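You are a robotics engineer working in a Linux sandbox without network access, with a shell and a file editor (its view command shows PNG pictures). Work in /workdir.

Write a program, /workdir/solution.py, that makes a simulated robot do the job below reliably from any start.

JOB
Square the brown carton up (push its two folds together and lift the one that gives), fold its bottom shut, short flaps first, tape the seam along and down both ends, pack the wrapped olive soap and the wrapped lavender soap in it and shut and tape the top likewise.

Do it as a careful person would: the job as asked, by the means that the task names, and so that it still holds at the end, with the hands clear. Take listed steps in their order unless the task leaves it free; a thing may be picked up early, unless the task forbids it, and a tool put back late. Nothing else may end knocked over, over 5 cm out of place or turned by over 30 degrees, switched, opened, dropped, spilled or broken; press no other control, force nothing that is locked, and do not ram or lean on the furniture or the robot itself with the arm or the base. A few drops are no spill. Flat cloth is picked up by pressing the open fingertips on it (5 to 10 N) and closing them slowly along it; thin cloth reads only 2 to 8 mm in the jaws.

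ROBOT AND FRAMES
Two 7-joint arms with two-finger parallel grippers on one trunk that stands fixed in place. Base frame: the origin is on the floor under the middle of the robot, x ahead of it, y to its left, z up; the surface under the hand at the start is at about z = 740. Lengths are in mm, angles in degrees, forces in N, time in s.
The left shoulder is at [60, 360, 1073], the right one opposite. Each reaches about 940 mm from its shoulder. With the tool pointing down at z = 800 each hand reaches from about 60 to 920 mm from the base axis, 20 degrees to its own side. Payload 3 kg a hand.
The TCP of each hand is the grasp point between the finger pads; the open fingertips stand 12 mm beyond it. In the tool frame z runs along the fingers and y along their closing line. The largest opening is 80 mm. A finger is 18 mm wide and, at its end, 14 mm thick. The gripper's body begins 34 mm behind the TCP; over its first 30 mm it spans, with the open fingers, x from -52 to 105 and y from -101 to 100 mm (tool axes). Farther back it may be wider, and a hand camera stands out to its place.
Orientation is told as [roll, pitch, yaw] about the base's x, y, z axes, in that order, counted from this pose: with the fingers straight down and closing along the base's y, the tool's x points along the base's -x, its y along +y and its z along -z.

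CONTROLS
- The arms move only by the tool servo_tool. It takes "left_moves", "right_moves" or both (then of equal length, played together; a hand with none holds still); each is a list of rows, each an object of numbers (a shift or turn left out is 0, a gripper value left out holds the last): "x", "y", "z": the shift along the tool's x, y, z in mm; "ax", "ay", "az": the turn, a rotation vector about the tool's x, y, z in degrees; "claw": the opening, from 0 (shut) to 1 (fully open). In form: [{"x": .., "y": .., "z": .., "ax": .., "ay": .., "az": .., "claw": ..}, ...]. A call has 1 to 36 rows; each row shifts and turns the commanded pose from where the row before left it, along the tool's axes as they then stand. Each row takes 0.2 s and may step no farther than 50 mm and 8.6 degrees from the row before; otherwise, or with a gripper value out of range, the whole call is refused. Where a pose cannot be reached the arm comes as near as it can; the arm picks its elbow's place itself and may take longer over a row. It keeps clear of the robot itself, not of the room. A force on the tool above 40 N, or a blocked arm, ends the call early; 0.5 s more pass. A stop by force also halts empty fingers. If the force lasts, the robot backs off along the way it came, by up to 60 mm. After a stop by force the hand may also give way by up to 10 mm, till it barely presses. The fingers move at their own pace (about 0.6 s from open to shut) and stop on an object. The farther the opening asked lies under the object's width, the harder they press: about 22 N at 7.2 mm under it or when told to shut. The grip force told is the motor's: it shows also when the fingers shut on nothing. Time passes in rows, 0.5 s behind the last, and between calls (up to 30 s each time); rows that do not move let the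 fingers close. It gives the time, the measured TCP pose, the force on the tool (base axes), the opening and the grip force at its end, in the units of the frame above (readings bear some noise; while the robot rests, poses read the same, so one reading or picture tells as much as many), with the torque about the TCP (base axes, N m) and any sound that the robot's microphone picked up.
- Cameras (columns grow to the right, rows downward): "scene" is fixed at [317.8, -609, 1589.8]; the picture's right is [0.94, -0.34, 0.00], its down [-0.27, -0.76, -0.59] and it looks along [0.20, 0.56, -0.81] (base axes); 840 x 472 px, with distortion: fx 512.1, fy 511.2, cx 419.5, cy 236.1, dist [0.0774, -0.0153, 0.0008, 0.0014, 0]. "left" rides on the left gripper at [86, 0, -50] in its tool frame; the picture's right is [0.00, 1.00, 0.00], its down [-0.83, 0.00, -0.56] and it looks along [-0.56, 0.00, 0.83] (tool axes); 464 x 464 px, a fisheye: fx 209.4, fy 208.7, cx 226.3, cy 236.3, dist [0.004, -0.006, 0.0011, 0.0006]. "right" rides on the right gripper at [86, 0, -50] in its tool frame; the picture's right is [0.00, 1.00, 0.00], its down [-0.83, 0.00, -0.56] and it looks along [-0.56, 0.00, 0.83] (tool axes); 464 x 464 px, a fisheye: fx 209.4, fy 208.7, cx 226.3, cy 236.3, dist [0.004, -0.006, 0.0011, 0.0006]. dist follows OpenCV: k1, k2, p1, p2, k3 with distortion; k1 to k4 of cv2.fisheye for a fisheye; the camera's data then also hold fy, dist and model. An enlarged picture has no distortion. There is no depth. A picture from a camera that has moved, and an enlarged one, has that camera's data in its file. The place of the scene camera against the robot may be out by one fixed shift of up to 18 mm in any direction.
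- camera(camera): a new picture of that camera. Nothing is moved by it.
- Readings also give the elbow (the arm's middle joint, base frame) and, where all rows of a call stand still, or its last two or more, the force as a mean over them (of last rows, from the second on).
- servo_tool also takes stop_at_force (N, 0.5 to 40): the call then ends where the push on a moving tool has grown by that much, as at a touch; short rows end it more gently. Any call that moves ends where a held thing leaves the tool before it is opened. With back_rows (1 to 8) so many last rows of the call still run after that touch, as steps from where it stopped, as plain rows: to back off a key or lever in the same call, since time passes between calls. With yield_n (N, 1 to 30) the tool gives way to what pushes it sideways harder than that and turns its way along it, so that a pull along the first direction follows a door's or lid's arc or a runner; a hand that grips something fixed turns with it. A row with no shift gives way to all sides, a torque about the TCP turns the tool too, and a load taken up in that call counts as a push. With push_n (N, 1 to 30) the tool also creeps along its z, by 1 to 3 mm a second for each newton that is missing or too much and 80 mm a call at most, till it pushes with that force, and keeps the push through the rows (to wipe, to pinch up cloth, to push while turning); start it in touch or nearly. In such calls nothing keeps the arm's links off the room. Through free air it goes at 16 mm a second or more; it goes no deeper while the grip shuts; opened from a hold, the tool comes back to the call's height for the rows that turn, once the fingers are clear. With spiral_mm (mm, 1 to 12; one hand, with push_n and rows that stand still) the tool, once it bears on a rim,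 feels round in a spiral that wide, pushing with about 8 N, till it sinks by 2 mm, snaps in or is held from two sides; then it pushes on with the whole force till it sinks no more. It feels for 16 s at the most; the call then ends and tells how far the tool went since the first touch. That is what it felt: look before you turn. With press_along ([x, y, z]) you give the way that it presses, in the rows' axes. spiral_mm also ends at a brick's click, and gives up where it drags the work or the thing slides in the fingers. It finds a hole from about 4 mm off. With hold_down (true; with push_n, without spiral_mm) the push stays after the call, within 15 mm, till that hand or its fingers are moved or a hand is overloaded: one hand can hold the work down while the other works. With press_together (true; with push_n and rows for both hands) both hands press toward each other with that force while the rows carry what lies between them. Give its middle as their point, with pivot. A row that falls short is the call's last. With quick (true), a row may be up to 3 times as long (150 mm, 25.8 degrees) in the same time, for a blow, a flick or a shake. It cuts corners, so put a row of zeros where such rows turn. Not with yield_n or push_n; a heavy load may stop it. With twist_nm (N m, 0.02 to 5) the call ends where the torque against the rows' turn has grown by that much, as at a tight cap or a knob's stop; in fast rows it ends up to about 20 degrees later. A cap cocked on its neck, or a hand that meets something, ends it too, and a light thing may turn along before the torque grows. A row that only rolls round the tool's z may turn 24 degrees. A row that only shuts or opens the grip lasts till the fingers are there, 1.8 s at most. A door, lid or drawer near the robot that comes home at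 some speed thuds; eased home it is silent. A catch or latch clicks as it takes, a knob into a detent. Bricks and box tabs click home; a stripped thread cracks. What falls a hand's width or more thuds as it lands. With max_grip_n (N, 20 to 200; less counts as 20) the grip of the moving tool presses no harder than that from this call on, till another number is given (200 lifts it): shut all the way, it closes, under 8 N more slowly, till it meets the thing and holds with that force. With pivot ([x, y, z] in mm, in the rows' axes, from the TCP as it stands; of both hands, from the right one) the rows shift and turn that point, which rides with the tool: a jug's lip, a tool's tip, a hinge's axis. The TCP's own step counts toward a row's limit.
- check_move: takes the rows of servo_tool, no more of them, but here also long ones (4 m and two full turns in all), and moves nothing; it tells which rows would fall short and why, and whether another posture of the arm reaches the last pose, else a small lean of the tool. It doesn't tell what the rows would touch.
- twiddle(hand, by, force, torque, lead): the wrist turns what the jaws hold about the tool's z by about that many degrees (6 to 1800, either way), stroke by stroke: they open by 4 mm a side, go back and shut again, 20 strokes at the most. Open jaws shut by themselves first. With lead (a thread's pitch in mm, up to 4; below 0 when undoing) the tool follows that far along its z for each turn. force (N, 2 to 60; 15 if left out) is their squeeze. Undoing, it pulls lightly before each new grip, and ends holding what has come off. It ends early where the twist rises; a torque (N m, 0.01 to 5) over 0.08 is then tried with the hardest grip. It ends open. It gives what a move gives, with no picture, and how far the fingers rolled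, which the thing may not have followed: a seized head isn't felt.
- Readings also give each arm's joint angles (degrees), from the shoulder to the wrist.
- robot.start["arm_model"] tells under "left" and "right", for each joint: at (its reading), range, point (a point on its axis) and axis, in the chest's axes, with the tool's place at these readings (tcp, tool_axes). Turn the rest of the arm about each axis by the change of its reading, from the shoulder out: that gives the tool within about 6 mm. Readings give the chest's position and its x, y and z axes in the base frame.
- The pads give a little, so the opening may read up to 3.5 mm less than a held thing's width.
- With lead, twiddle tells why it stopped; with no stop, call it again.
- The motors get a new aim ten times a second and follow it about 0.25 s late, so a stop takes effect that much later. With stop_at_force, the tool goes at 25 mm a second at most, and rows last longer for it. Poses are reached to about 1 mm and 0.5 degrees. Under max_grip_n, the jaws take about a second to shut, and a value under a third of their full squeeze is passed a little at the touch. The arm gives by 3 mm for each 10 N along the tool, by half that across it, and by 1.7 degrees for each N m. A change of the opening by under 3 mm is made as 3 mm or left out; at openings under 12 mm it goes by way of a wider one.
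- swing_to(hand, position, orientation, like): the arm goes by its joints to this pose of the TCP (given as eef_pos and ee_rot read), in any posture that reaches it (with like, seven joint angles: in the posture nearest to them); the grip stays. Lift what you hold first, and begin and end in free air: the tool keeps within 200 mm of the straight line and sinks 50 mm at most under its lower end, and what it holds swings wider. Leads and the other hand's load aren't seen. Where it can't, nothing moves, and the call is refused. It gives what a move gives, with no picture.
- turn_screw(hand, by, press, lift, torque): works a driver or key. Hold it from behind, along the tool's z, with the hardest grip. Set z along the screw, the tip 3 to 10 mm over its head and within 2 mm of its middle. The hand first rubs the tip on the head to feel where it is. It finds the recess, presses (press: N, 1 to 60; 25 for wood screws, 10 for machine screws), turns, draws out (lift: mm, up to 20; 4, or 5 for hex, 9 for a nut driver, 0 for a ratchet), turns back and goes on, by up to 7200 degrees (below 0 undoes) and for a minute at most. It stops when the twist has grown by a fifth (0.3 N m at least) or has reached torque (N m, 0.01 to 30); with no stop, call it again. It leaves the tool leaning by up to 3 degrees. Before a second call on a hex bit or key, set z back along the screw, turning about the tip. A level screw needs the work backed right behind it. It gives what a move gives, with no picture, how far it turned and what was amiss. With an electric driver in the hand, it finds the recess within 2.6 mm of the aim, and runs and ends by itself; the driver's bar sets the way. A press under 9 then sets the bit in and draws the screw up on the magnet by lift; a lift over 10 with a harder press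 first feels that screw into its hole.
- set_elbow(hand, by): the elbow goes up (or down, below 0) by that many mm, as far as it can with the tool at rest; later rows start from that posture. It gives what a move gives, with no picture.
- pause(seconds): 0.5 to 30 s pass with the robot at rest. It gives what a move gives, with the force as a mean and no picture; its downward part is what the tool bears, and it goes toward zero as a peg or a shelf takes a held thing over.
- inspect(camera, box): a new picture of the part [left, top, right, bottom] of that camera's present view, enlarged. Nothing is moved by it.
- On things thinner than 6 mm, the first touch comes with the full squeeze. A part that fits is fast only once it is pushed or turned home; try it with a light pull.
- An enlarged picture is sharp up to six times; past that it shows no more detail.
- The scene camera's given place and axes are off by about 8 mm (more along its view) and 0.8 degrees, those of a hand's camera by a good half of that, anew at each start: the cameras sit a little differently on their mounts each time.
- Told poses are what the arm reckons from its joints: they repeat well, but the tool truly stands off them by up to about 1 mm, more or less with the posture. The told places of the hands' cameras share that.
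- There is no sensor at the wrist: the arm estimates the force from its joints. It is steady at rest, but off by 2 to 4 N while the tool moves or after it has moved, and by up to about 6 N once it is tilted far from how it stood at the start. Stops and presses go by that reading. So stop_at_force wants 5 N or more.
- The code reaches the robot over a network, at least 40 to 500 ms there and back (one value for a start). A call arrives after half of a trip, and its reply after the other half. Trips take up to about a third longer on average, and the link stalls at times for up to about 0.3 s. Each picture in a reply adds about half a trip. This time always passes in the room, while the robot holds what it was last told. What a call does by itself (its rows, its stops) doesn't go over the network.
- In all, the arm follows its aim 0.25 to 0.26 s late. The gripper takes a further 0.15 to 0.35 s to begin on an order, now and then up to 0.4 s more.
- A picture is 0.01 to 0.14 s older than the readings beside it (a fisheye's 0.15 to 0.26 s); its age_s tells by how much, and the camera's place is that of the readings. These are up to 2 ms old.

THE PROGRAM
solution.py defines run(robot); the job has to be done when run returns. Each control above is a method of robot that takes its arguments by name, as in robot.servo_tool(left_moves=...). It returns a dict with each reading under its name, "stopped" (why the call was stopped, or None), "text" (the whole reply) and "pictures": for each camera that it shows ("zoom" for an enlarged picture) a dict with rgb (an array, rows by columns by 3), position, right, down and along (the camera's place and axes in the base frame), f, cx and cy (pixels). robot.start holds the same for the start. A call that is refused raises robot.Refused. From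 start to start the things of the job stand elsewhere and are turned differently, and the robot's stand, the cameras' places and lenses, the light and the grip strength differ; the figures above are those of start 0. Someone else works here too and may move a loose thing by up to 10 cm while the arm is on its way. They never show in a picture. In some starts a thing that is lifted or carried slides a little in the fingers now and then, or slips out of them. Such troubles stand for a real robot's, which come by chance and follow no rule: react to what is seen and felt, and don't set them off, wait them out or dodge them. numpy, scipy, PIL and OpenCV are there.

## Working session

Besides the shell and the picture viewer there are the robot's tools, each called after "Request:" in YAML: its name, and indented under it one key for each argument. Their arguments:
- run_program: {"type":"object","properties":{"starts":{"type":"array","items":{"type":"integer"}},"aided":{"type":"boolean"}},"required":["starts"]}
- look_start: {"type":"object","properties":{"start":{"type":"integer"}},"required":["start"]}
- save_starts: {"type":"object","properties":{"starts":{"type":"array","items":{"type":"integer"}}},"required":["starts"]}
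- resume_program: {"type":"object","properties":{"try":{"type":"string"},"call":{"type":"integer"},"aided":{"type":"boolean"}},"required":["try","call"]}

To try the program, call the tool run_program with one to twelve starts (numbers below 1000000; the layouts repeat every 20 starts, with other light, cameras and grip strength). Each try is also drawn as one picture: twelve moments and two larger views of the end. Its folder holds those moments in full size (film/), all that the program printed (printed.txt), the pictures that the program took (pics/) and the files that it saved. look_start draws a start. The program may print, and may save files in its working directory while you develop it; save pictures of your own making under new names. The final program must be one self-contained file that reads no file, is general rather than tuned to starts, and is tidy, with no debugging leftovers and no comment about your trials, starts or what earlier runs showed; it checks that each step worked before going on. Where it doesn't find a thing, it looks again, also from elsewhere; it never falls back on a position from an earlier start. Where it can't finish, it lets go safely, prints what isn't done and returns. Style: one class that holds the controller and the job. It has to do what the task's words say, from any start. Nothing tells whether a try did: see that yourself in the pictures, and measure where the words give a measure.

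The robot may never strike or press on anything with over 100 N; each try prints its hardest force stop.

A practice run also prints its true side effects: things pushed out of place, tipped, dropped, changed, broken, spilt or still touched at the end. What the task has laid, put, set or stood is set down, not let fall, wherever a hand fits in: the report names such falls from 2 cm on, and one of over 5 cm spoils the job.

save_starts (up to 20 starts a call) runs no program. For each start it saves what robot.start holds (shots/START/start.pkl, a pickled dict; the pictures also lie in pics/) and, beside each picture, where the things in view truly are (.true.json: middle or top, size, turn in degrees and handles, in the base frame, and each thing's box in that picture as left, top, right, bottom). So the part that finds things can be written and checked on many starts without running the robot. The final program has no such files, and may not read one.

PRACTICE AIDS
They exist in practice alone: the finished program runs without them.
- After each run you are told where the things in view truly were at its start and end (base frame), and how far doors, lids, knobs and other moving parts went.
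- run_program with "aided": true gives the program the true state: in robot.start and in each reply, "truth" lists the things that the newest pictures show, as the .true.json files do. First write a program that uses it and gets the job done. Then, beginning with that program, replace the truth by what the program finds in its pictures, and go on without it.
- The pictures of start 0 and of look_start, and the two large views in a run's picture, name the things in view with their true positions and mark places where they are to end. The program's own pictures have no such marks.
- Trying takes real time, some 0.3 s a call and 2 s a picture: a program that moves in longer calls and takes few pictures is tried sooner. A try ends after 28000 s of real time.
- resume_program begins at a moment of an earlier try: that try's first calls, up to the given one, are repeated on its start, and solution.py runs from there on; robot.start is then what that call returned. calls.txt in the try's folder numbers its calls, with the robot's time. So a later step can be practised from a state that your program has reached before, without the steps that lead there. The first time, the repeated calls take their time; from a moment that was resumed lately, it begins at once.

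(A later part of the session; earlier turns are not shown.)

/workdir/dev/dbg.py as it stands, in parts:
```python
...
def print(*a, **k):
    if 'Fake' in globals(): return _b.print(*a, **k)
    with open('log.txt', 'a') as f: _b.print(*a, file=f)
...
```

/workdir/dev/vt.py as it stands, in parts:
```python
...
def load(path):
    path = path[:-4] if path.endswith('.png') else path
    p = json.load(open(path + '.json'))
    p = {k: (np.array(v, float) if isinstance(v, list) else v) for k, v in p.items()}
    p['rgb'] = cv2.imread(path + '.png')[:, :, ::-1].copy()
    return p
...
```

```bash
cd /workdir && cat src/c_survey.py | sed -n 1,260p; cat src/g_pack.py
```

```text
    # ---- finding the things and making room ----

    def overview(self, count=1):
        """Views of the whole table from up to three places for each hand."""
        views, stands = [], ((500, 240, 1160, 0, 0), (480, 230, 1090, 45, -12), (620, 300, 1120, 90, 28))
        for x, y, z, turn, lean in stands[:count]:
            poses = [(vec(x, side * y - 40, z), rot(Z, side * (90 - turn)) @ leaning(hand, lean))
                     for hand, side in HANDS.items()]
            self.move(*([pose] for pose in poses), opening=80)
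            views += self.look(*HANDS)
        return views

    def survey(self):
        views = [self.view(hand, self.robot.start['pictures'][hand]) for hand in HANDS]
        self.both([[self.shifted(hand, -30, 30 * side, 70) for hand, side in HANDS.items()]])
        views = self.balance(self.calibrate(views + self.overview(3))[2:])
        for _ in range(3):
            self.carton, self.gun = self.find_flat(views), self.find_gun(views[1::2])
            self.soaps = {name: self.find_soap(views, name) for name in ('olive', 'lavender')}
            if all(thing is not None for thing in (self.carton, self.gun, *self.soaps.values())):
                break
            views = self.overview(3)
        else:
            raise RuntimeError('the carton, the tape gun and both soaps are not all to be seen')
        self.gun_home = self.gun
        self.map_table(views)
        self.spot = self.choose_spot()
        self.sweep = [self.carton]
        for _ in range(3):
            self.sweep += list(self.route_flat(self.sweep[-1]))
        dbg_survey(self)  #D

    def map_table(self, views):
        """For each cell of the map: how far it lies within the table's edge, and how far from what must stay."""
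        hits, seen = self.plan(views, ['table'], TABLE)
        bare = cv2.morphologyEx((hits > 0.4 * seen).astype(np.uint8), cv2.MORPH_OPEN, np.ones((4, 4)))
        free = blobs(bare)[0]
        front = np.percentile([free[free[:, 1] == y, 0].min() for y in np.unique(free[:, 1]) if abs(y) < 350], 25)
        side = np.median([free[free[:, 0] == x, 1].max() for x in np.unique(free[:, 0]) if front < x < front + 300])
        top = ((MAP_X[:, None] >= front) & (MAP_Y[None, :] <= side)).astype(np.uint8)
        gun = footprint([placed(self.gun, block((-153, 153), (-62, 62), [0]))])
        loose = footprint(flat_shape(self.carton) + [np.vstack(soap_shape(soap)) for soap in self.soaps.values()])
        known = bare | cv2.dilate(loose, np.ones((11, 11))) | cv2.dilate(gun, np.ones((17, 17)))
        fixed = cv2.morphologyEx(top & (1 - known), cv2.MORPH_OPEN, np.ones((6, 6)))
        self.ground, self.fixtures, self.obstacles = depth(top), depth(1 - fixed), depth(1 - (fixed | gun))
        print('table front', front, 'left', side)  #D

    def choose_spot(self):
        """Where to work: on the table, with room for the gun, and placed and turned so that the right arm can tape."""
        def merit(place):
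            square = (*place[:2], 0)
            lack = min(room(self.ground, square, (-113, 113), (-113, 250)) - 20,
                       room(self.fixtures, place, (-130, 195), (-120, 80)) - 15,
                       room(self.fixtures, square, (-130, 130), (-505, 130)) - 15, 0)
            return 10 * lack - 0.3 * abs(place[0] - 560) - 0.3 * abs(place[1] - 110) - max(0, 650 - sum(place[:2]))

        grid = itertools.product(range(450, 661, 10), range(0, 201, 10))
        return max((vec(x, y, np.interp(x, (480, 560), (12, 7))) for x, y in grid), key=merit)

    def choose_parking(self, name, packing):
        """A place for this soap: out of the way of the work, and where the tilted left hand can take it to pack it.

        The first must hold till the soap is packed, the second only when it is.
        """
        soap = self.soaps[name][:3]
        others = [part for key, place in self.soaps.items() if key != name for part in soap_shape(place)]
        zones = (((-140, 140), (-280, 140)), ((-55, 55), (0, 290)), ((-260, 260), (-60, 60)))
        parts = [placed(self.spot, block(xs, ys, [0])) for xs, ys in zones]
        parts += [np.vstack(flat_shape(place)) for place in self.sweep]
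        idle, beside = depth(1 - footprint(parts)), depth(1 - footprint(others))
        carton = placed(self.carton if packing else self.spot, block((-115, 115), (-127, 127), [0]))
        around = depth(1 - footprint([carton]))

        def merit(place):
            wrist = placed(place, (150, 0, 0))[:2]
            reach, wrist_reach = np.linalg.norm(vec(place[:2], wrist) - SHOULDERS['left'], axis=1)
            lack = min(room(self.ground, place, (-60, 60), (-26, 26)) - 12,
                       room(beside, place, (-60, 60), (-55, 55)) - 10,
                       room(self.obstacles, place, (-130, 70), (-105, 105)) - 25, 740 - reach, reach - 345, 0)
            in_the_way = min(room(idle, place, (-60, 60), (-26, 26)) - 10, 0)
            awkward = min(room(around, place, (-130, 180), (-90, 90)) - 10, 770 - wrist_reach, wrist_reach - reach - 40,
                          room(self.obstacles, place, (0, 180), (-105, 105)) - 25, wrist[1] - self.spot[1] - 210, 0)
            lack += awkward if packing else in_the_way + max(awkward, -10) / 2
            return 20 * lack - 0.3 * np.linalg.norm(place[:2] - soap[:2]) + 160 * np.array_equal(place[:2], soap[:2])

        choices = [vec(x, y, yaw) for x in range(380, 800, 15) for y in range(200, 520, 10) for yaw in (-90, -40, 0)]
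        self.last_merit = max(map(merit, choices))  #D
        choices += [soap + (0, 0, turn) for turn in (-180, 0, 180) if -160 < soap[2] + turn < 45]
        return max(choices, key=merit)

    def hover(self, hand, place, ahead=0, height=220, tilt=15):
        position = overhead(hand, placed(place, (ahead, 0, 0)), height)
        self.swing(hand, (position, rot(Z, place[2]) @ rot(Y, tilt) @ TOOL_DOWN))

    def search(self, hand, find, last, ahead=0, retrieve=None):
        """Hold the hand over a thing and find it there; if it is gone, look over the table and try again."""
        for _ in range(8):
            if last is not None:
                self.hover(hand, last, ahead)
                found = find(self.look(hand))
                if found is not None and np.linalg.norm(found[:2] - last[:2]) < 20:
                    return found
                last = found
            if last is None:
                self.rise()
                last = retrieve() if retrieve else find(self.overview(3))
        raise LookupError('a thing cannot be found any more')

    def rise(self):
        """Take the hands straight up, but not the one with the gun; the left one first lets go of a flap."""
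        if 1.5 < self.width('left') < 10:
            self.jaws(40, 'left')
        hands = ['left'] if self.grips('right') else HANDS
        self.move(*([self.lifted(hand, max(1060, self.pose(hand)[0][2] + 1))] for hand in hands), step=25)

    def park(self, hand):
        self.swing(hand, (vec(450, 380 * HANDS[hand], 1100), TOOL_DOWN))

    def see_soap(self, name):
        find = functools.partial(self.find_soap, name=name, yaw=np.clip(self.soaps[name][2], -70, -45))
        self.soaps[name] = self.search('left', find, self.soaps[name])
        print(name, self.soaps[name], dbg_true(f'wrapped {name} soap'))  #D

    def soap_grip(self, name, place, tilt, foot=TABLE):
        """The left hand across the soap's width. A tilt raises the camera's side, and the grip lies toward it."""
        rotation = rot(Z, place[2]) @ rot(Y, tilt) @ TOOL_DOWN
        point = placed(place, (-0.8 * tilt, 0, self.soaps[name][3] - 7), foot)
        return stretched('left', point, rotation, offset=(0, 0, 0))

    def pick_soap(self, name, tilt):
        """Take a soap up from where it was last seen; tells whether the hand holds it."""
        soap = self.soaps[name]
        grip = self.soap_grip(name, soap, tilt)
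        self.swing('left', raised(grip, 200), elbow_out=0.7 * tilt)
        self.go('left', raised(grip, 30), opening=70)
        if not self.feel('left', grip, force=10, step=5):
            self.jaws(0, 'left')
            if abs(self.width('left') - (SOAP[1] + SOAP[2] - soap[3])) < 6:
                if self.move(left=[raised(grip, 50)], step=15) and self.width('left') > 30:
                    return True
        self.let_go('left', 70, 100)
        return False

    def let_go(self, hand, opening, rise):
        self.jaws(opening, hand)
        self.go(hand, self.shifted(hand, 0, 0, rise), step=20)

    def put_down(self, hand):
        """Lower what a hand holds onto whatever is under it, and let go."""
        self.move(**{hand: [self.lifted(hand, TABLE + 15)]}, stop_at_force=8, step=5)
        self.let_go(hand, min(self.width(hand) + 20, 80), 100)

    def set_soap(self, name, place, tilt, height):
        """Carry the soap that the left hand holds at this height, and set it down on the table."""
        grip = self.soap_grip(name, place, tilt)
        self.move(left=[self.lifted('left', grip[0][2] + height)], step=25)
        if self.glide('left', raised(grip, height), step=25):
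            self.move(left=[raised(grip, 12)], step=15)
        if self.grips('left'):
            self.move(left=[self.lifted('left', grip[0][2] - 1)], stop_at_force=8, step=4)
            self.soaps[name][:3] = place[:3]
        self.let_go('left', 70, 110)

    def park_soap(self, name, packing=False):
        """Move a soap aside unless it lies well; the hand ends over it.

        When packing, the hand goes over the flaps of the standing carton, but may still brush them.
        """
        for _ in range(6):
            self.see_soap(name)
            soap, goal = self.soaps[name], self.choose_parking(name, packing)
            print('park', name, soap, goal)  #D
            if np.array_equal(goal[:2], soap[:2]):
                soap[:3] = goal
                return
            if self.pick_soap(name, 0):
                self.set_soap(name, goal, 0, 135 if packing else 50)
            if packing:
                self.regain()
        raise RuntimeError(f'the {name} soap cannot be set aside')

    def park_soaps(self):
        """Set the soaps aside, the one with more room for the fingers first."""
        def finger_room(name):
            other = next(place for key, place in self.soaps.items() if key != name)
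            fingers = placed(self.soaps[name], ((0, -45, 0), (0, 45, 0)))
            body = placed(other, block(np.linspace(-60, 60, 9), (-26, 26), [0]))
            return np.linalg.norm(fingers[:, None] - body, axis=2).min()

        for name in sorted(self.soaps, key=finger_room, reverse=True):
            self.park_soap(name)

    # ---- packing ----

    def turn_over(self):
        """A half turn that stands the carton on its taped bottom, and on the work spot again."""
        self.persist(lambda: self.take_carton(self.at(0, 0, -HEIGHT / 2 - 4), HALF_WIDTH, self.carton[2], -180),
                     self.regain)
        aloft, yaw = vec(*self.carton[:2], TABLE + 190), self.carton[2]
        self.both([self.pinch(aloft, HALF_WIDTH - 4.5, yaw, roll) for roll in range(-180, 1, 60)], step=10, loaded=True)
        self.leave_carton(vec(*self.spot[:2], TABLE + HEIGHT / 2 + 6), HALF_WIDTH, self.spot[2], 0, 18)
        self.carton, self.rim = self.spot.copy(), TABLE + HEIGHT + 2
        self.see_standing()

    def packed(self, name, floor):
        """Whether this soap is seen in the carton."""
        self.hover('left', self.carton - (0, 0, 90))
        views = self.look('left')
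        for foot in (floor, TABLE + 3):
            found = self.find_soap(views, name, foot=foot)
            print('inside', found, dbg_true(f'wrapped {name} soap'))  #D
            if found is not None and np.linalg.norm(found[:2] - self.carton[:2]) < 90:
                self.soaps[name] = found
                return True
        return False

    def crosswise(self, name, foot):
        """The left hand holding a soap across the middle of the carton, clear of the short flaps' swing."""
        return self.soap_grip(name, self.carton - (0, 0, 90), 30, foot)

    def lay_soap(self, name, floor):
        """Lower the held soap into the carton till it rests, and let go."""
        self.feel('left', self.crosswise(name, TABLE), force=8, step=4)
        dbg(self, f'set {self.pose("left")[0][2] - self.crosswise(name, 0)[0][2]:.1f} {self.width("left")}')  #D
        self.need(self.pose('left')[0][2] < self.crosswise(name, floor + 18)[0][2], 'the soap does not go in')
        self.jaws(64, 'left')
        self.go('left', self.crosswise(name, self.rim + 110), step=15)
        self.need(self.packed(name, floor), 'the soap is not seen in the carton')

    def pack_soap(self, name, floor):
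        self.park_soap(name, packing=True)
        self.need(self.pick_soap(name, 30), 'the fingers lose the soap')
        self.go('left', self.shifted('left', 0, 15, self.rim + 60 - TABLE))
        self.need(self.swing('left', self.crosswise(name, self.rim + 110), elbow_out=35), 'the soap is not carried')
        self.go('left', self.crosswise(name, self.rim), step=20)
        self.lay_soap(name, floor)

    def centre_soap(self, name, floor):
        """Where a packed soap lies off the middle, take it between the jaws again and lay it anew."""
        for _ in range(2):
            ends = (placed(self.soaps[name], ((-60, 0, 0), (60, 0, 0))) - self.at(0, 0, 0)) @ rot(Z, self.carton[2])
            print('off middle', ends[:, 0])  #D
            if np.abs(ends[:, 0]).max() < 8:
                return
            grip = self.soap_grip(name, (self.soaps[name][:3] + self.carton - (0, 0, 90)) / 2, 30, floor)
            self.swing('left', raised(grip, self.rim + 110 - floor), elbow_out=35)
            self.go('left', raised(grip, self.rim - floor), step=20, opening=80)
            if self.feel('left', grip, force=10, step=4):
                self.rise()
                self.packed(name, floor)
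            else:
                self.jaws(0, 'left')
                self.go('left', raised(grip, 8), self.crosswise(name, floor + 8), step=4)
                self.lay_soap(name, floor)
            self.see_standing()

    def make_way(self):
        """Lay the soaps ready while the flaps are still upright, and then open the carton wide."""
        for name in self.soaps:
            self.park_soap(name, packing=True)
        self.regain()
        self.spread_long_flaps()

    def pack(self):
        def pack_next():
            if not (strayed and self.packed(name, floor)):
                self.pack_soap(name, floor)

        def put_back():
            strayed.append(name)
            if self.grips('left'):
                self.swing('left', raised(self.soap_grip(name, self.soaps[name], 30), 220), elbow_out=20)
                self.set_soap(name, self.soaps[name], 30, 50)
                self.rise()
            self.jaws(70, 'left')
            self.regain()

        self.persist(self.make_way)
        floor = TABLE + 3
        for name in sorted(self.soaps, key=lambda name: (self.soaps[name][3], self.soaps[name][0])):
            strayed = []
            self.persist(pack_next, put_back, tries=6)
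            self.see_standing()
            self.centre_soap(name, floor)
            floor += self.soaps[name][3]
```

```bash
cd /workdir && awk '$2>560 && $2<760' runs/083_start174/calls.txt | tr '\n' ';'; ls runs/083_start174/pics | awk -F_ '$1>330 && $1<470' | grep png | tr '\n' ' '; ls dev
```

```text
297 560.6 s pause;298 560.7 s camera;299 563.0 s swing_to;300 564.1 s pause;301 564.2 s camera;302 566.0 s swing_to;303 567.2 s pause;304 567.3 s camera;305 569.5 s swing_to;306 571.9 s servo_tool;307 574.1 s servo_tool;308 575.2 s servo_tool;309 576.4 s servo_tool;310 578.0 s servo_tool;311 580.3 s swing_to;312 582.3 s swing_to;313 583.5 s pause;314 583.6 s camera;315 583.7 s camera;316 586.4 s servo_tool;317 587.5 s pause;318 587.6 s camera;319 591.3 s swing_to;320 592.4 s pause;321 592.5 s camera;322 594.8 s swing_to;323 596.4 s servo_tool;324 598.2 s servo_tool;325 599.9 s servo_tool;326 601.3 s servo_tool;327 602.7 s servo_tool;328 605.0 s servo_tool;329 607.4 s servo_tool;330 608.5 s servo_tool;331 610.1 s servo_tool;332 611.9 s servo_tool;333 614.9 s swing_to;334 616.1 s swing_to;335 617.2 s pause;336 617.3 s camera;337 617.5 s camera;338 620.2 s servo_tool;339 621.3 s pause;340 621.4 s camera;341 626.8 s servo_tool;342 628.2 s servo_tool;343 630.1 s servo_tool;344 633.9 s servo_tool;345 638.3 s servo_tool;346 639.6 s swing_to;347 640.9 s swing_to;348 642.1 s pause;349 642.2 s camera;350 642.3 s camera;351 644.2 s servo_tool;352 645.3 s pause;353 645.4 s camera;354 648.9 s swing_to;355 650.0 s pause;356 650.1 s camera;357 651.4 s swing_to;358 652.5 s pause;359 652.6 s camera;360 654.8 s swing_to;361 656.4 s servo_tool;362 659.2 s servo_tool;363 660.7 s servo_tool;364 662.0 s servo_tool;365 663.6 s servo_tool;366 666.4 s swing_to;367 668.5 s swing_to;368 669.6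 s pause;369 669.7 s camera;370 669.9 s camera;371 672.6 s servo_tool;372 673.7 s pause;373 673.8 s camera;374 677.8 s swing_to;375 678.9 s pause;376 679.0 s camera;377 681.4 s swing_to;378 683.0 s servo_tool;379 684.5 s servo_tool;380 685.7 s servo_tool;381 688.1 s servo_tool;382 690.9 s swing_to;383 692.4 s swing_to;384 693.5 s pause;385 693.6 s camera;386 693.7 s camera;387 696.4 s servo_tool;388 697.5 s pause;389 697.6 s camera;390 701.6 s swing_to;391 702.7 s pause;392 702.8 s camera;393 705.1 s swing_to;394 706.7 s servo_tool;395 708.2 s servo_tool;396 709.5 s servo_tool;397 711.1 s servo_tool;398 713.9 s swing_to;399 716.0 s swing_to;400 717.1 s pause;401 717.2 s camera;402 717.4 s camera;403 720.0 s servo_tool;404 721.1 s pause;405 721.2 s camera;406 725.2 s swing_to;407 726.3 s pause;408 726.4 s camera;409 728.7 s swing_to;410 730.4 s servo_tool;411 731.6 s servo_tool;412 732.8 s servo_tool;413 735.2 s servo_tool;414 738.0 s swing_to;415 739.4 s swing_to;416 740.5 s pause;417 740.6 s camera;418 740.8 s camera;419 742.6 s servo_tool;420 743.7 s pause;421 744.0 s camera;422 746.7 s servo_tool;423 747.9 s servo_tool;424 749.5 s swing_to;425 751.6 s swing_to;426 752.7 s pause;427 752.8 s camera;428 753.0 s camera;429 755.6 s servo_tool;430 756.7 s pause;431 756.8 s camera;432 759.5 s swing_to;335_left.png 336_right.png 339_left.png 342_left.png 345_left.png 349_left.png 359_left.png 360_right.png 363_left.png 366_left.png 382_left.png 383_right.png 386_left.png 396_left.png 397_right.png 400_left.png 403_left.png 406_left.png 417_left.png 418_right.png 421_left.png 424_left.png 433_left.png 434_right.png 438_left.png 441_left.png 450_left.png 451_right.png 454_left.png 457_left.png 467_left.png 468_right.png b.py
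d.sh
dbg.py
e1.py
ed.py
endv.py
f.py
fk.py
fs.sh
g.sh
kin.py
kin2.py
lib.py
m.py
multi.py
off.py
p.sh
reg.py
replay.py
s.sh
vt.py
z.py
```

```bash
cd /workdir && python3 - <<'E'
from PIL import Image, ImageDraw
import json,os
names=[f for f in sorted(os.listdir('runs/083_start174/pics')) if f.endswith('.png') and 300<=int(f[:3])<=441]
print(names)
W=300
im=Image.new('RGB',(W*7,W*((len(names)+6)//7)))
for i,n in enumerate(names):
    p=Image.open('runs/083_start174/pics/'+n).convert('RGB').resize((W,W))
    ImageDraw.Draw(p).text((4,4),n,fill='yellow')
    im.paste(p,(W*(i%7),W*(i//7)))
    j=json.load(open('runs/083_start174/pics/'+n[:-4]+'.json'))
    print(n,[round(v) for v in j['position']])
im.save('tmp/a.jpg',quality=85)
E
ls runs/083_start174/film
```

```text
['310_left.png', '314_left.png', '315_right.png', '318_left.png', '321_left.png', '335_left.png', '336_right.png', '339_left.png', '342_left.png', '345_left.png', '349_left.png', '359_left.png', '360_right.png', '363_left.png', '366_left.png', '382_left.png', '383_right.png', '386_left.png', '396_left.png', '397_right.png', '400_left.png', '403_left.png', '406_left.png', '417_left.png', '418_right.png', '421_left.png', '424_left.png', '433_left.png', '434_right.png', '438_left.png', '441_left.png']
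310_left.png [441, 269, 1032]
314_left.png [454, 457, 1090]
315_right.png [455, -56, 1088]
318_left.png [454, 252, 1144]
321_left.png [593, 450, 1032]
335_left.png [454, 456, 1090]
336_right.png [455, -55, 1089]
339_left.png [453, 251, 1145]
342_left.png [440, 268, 1032]
345_left.png [594, 450, 1032]
349_left.png [509, 391, 1032]
359_left.png [452, 455, 1090]
360_right.png [454, -57, 1090]
363_left.png [452, 252, 1144]
366_left.png [509, 389, 1032]
382_left.png [443, 425, 1090]
383_right.png [445, -85, 1088]
386_left.png [445, 222, 1144]
396_left.png [450, 456, 1090]
397_right.png [450, -56, 1088]
400_left.png [449, 250, 1144]
403_left.png [489, 410, 1031]
406_left.png [490, 395, 1032]
417_left.png [449, 448, 1091]
418_right.png [450, -64, 1088]
421_left.png [448, 244, 1144]
424_left.png [490, 396, 1032]
433_left.png [449, 445, 1089]
434_right.png [451, -68, 1088]
438_left.png [448, 241, 1146]
441_left.png [489, 396, 1032]
00_0s.png
01_35s.png
02_90s.png
03_134s.png
04_215s.png
05_307s.png
06_481s.png
07_662s.png
08_819s.png
09_957s.png
10_1182s.png
11_1366s.png
```

View /workdir/tmp/a.jpg

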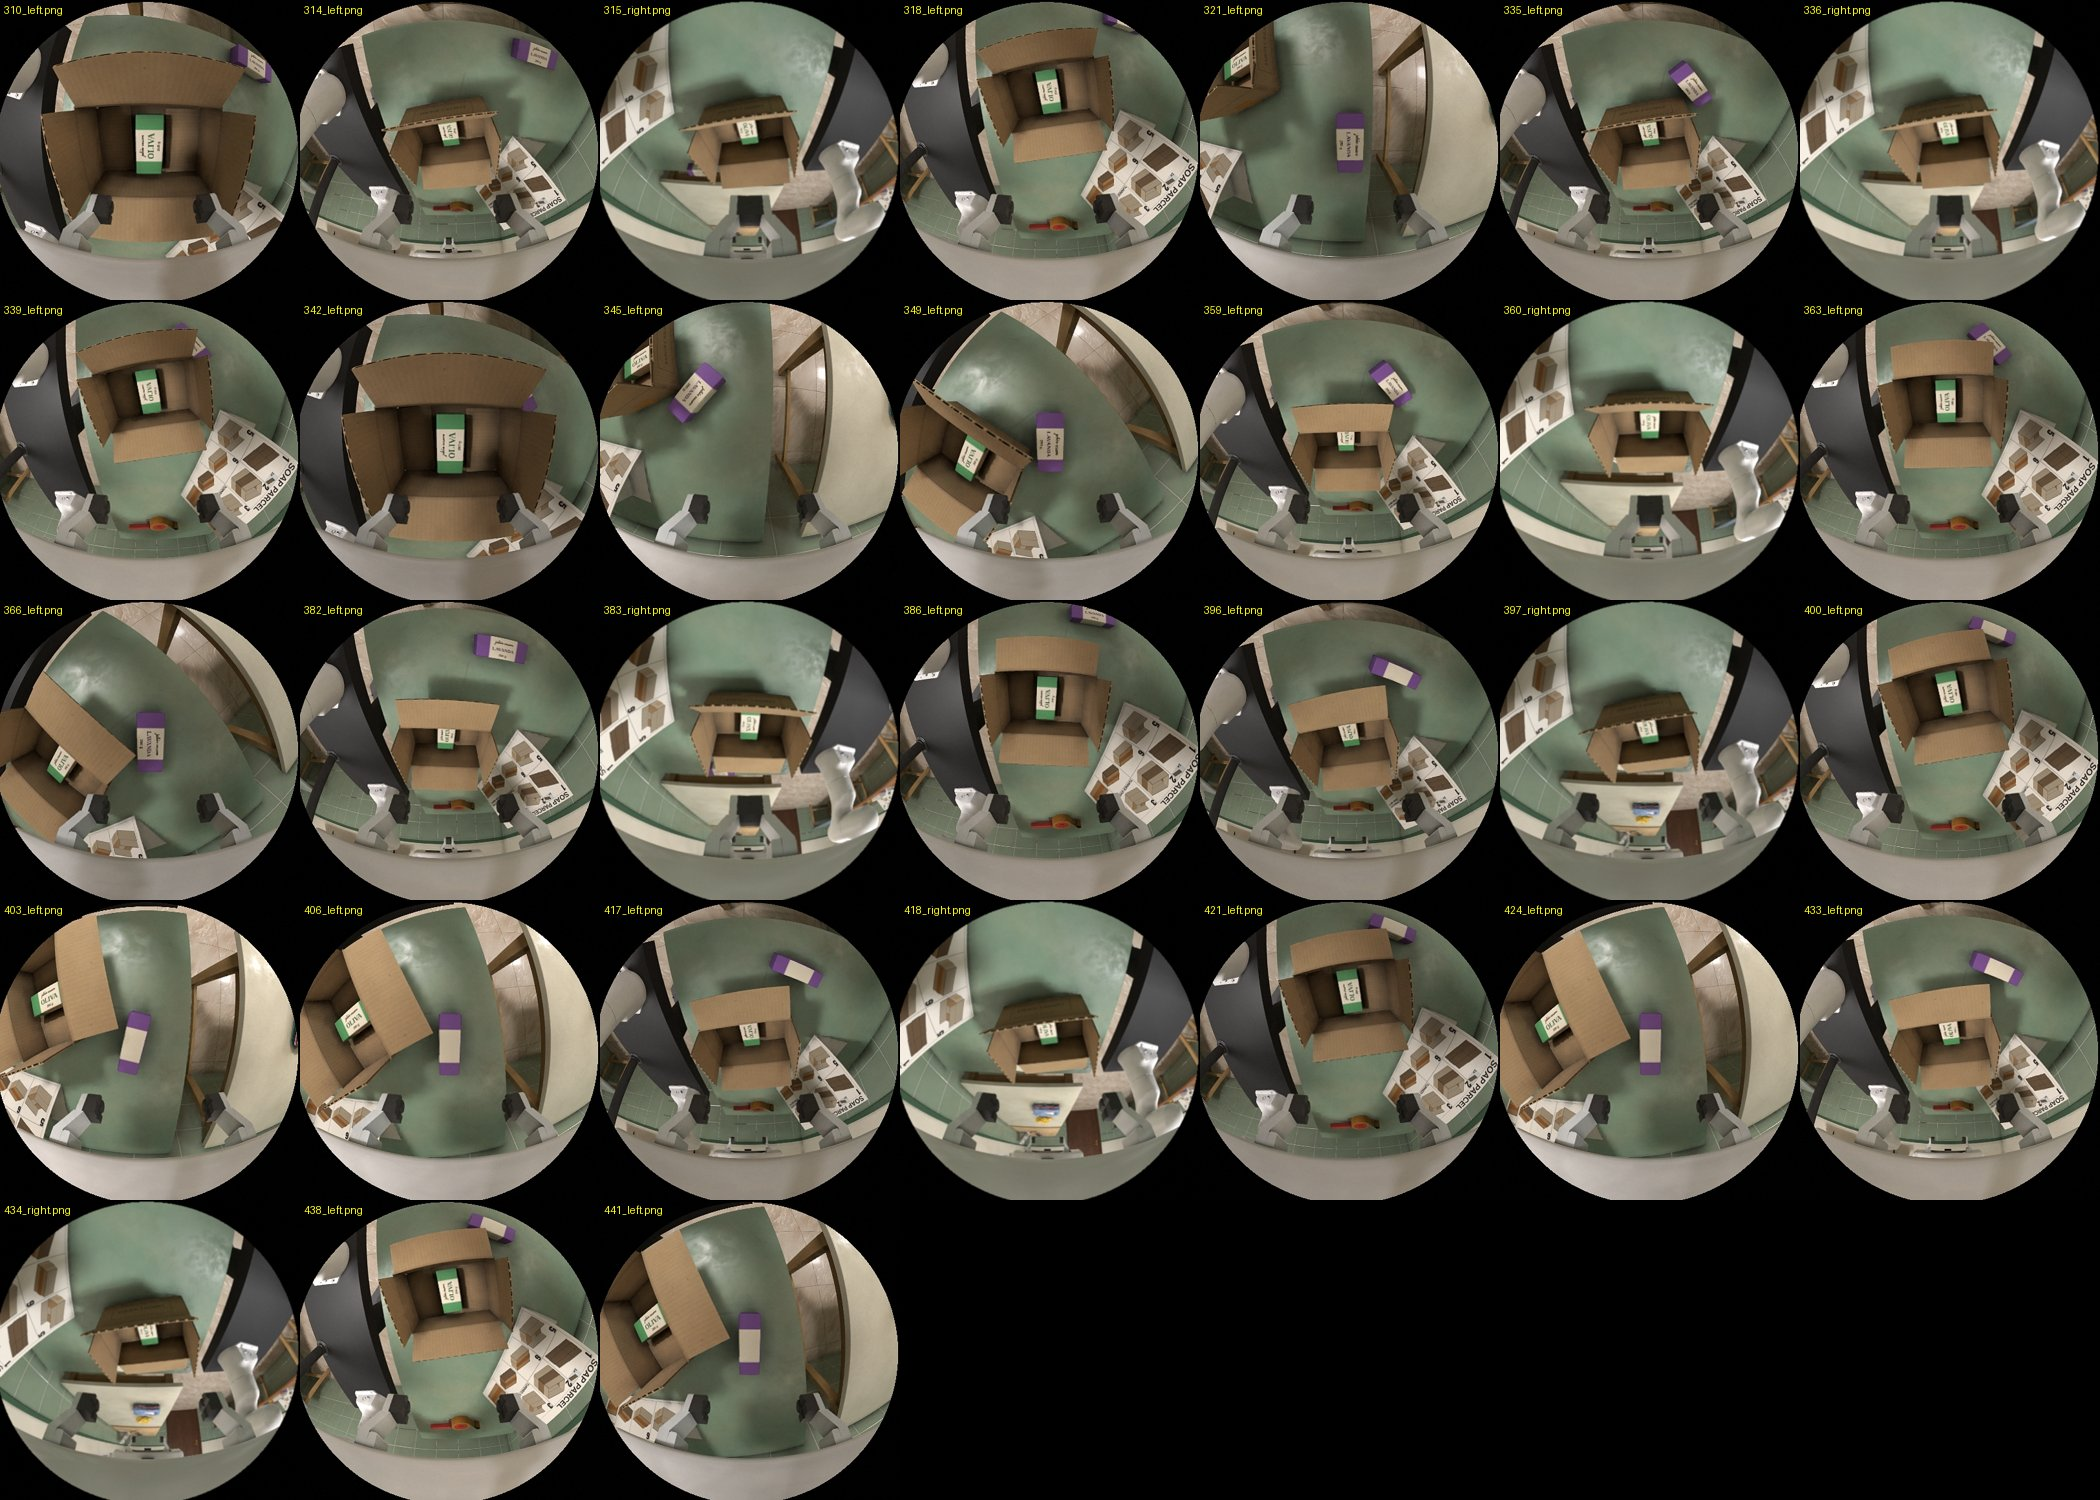

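```bash
cd /workdir && python3 - <<'E'
from PIL import Image
a=[Image.open(f'runs/083_start174/film/{n}.png').convert('RGB') for n in ('07_662s','10_1182s')]
print(a[0].size)
w,h=a[0].size
s=900/w
im=Image.new('RGB',(1800,int(h*s)))
for i,p in enumerate(a): im.paste(p.resize((900,int(h*s)),Image.LANCZOS),(900*i,0))
im.save('tmp/a.jpg',quality=90)
E
cmp solution.py runs/083_start174/solution.py && echo same; python3 -m py_compile solution.py && wc -l solution.py; grep -n "^class \|^def run\|^import\|^from" solution.py; grep -n -i "dbg\|#D\|open(\|truth\|pickle\|imwrite\|\.save(\|trial\|start [0-9]" solution.py; grep -n "print(" solution.py
```

```text
(640, 400)
same
1538 solution.py
6:import contextlib
7:import functools
8:import itertools
9:import math
10:import re
12:import cv2
13:import numpy as np
14:from scipy.optimize import least_squares, minimize
15:from scipy.spatial.transform import Rotation
264:class Packer:
1537:def run(robot):
226:def footprint(parts):
590:        carton = depth(footprint(standing_shape(self.carton, self.rim)))
651:        gun = footprint([placed(self.gun, block((-153, 153), (-62, 62), [0]))])
652:        loose = footprint(flat_shape(self.carton) + [np.vstack(soap_shape(soap)) for soap in self.soaps.values()])
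679:        idle, beside = depth(1 - footprint(parts)), depth(1 - footprint(others))
681:        around = depth(1 - footprint([carton]))
1496:                print(f'Trying again, as {trouble}.')
1531:            print('The carton is packed and taped shut.')
1533:            print(f'Stopping, as {trouble}. Not done: ' + ', '.join(name for name, _ in steps) + '.')
```

View /workdir/tmp/a.jpg

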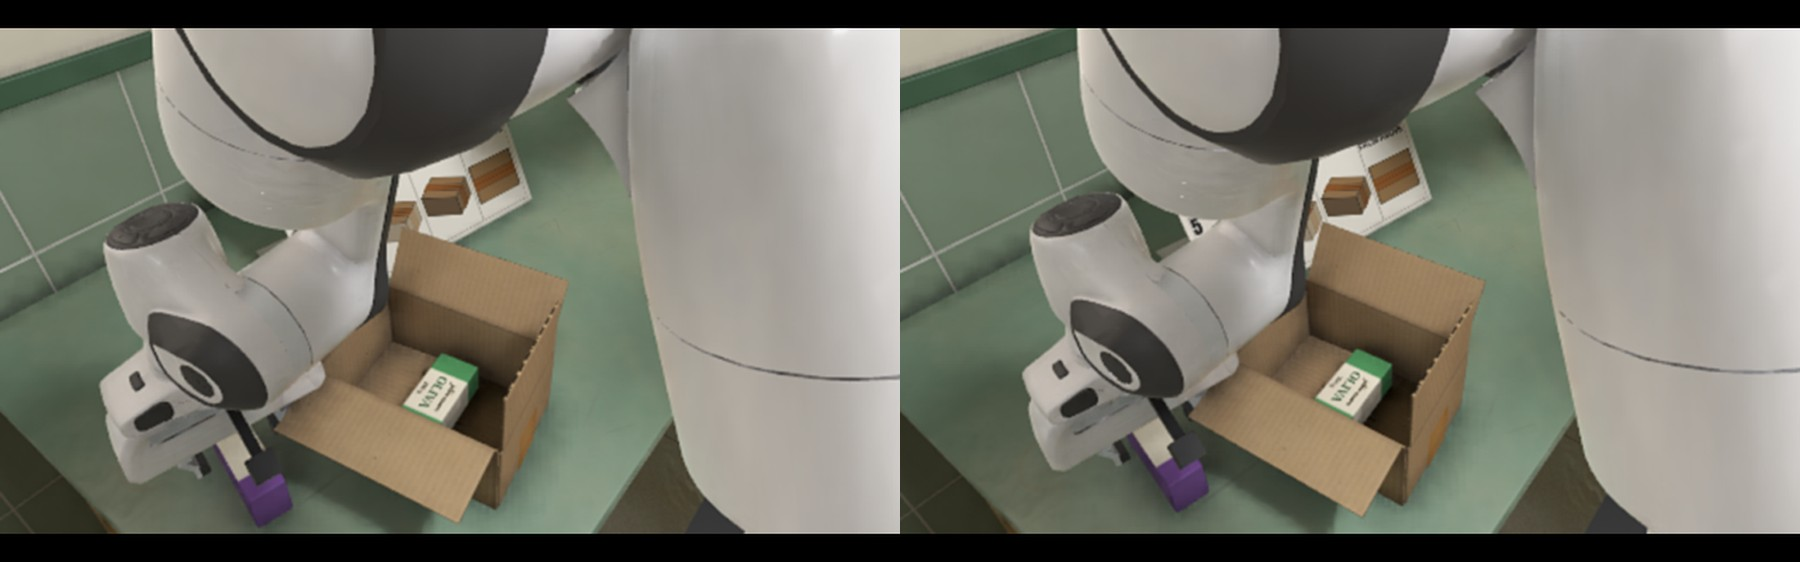

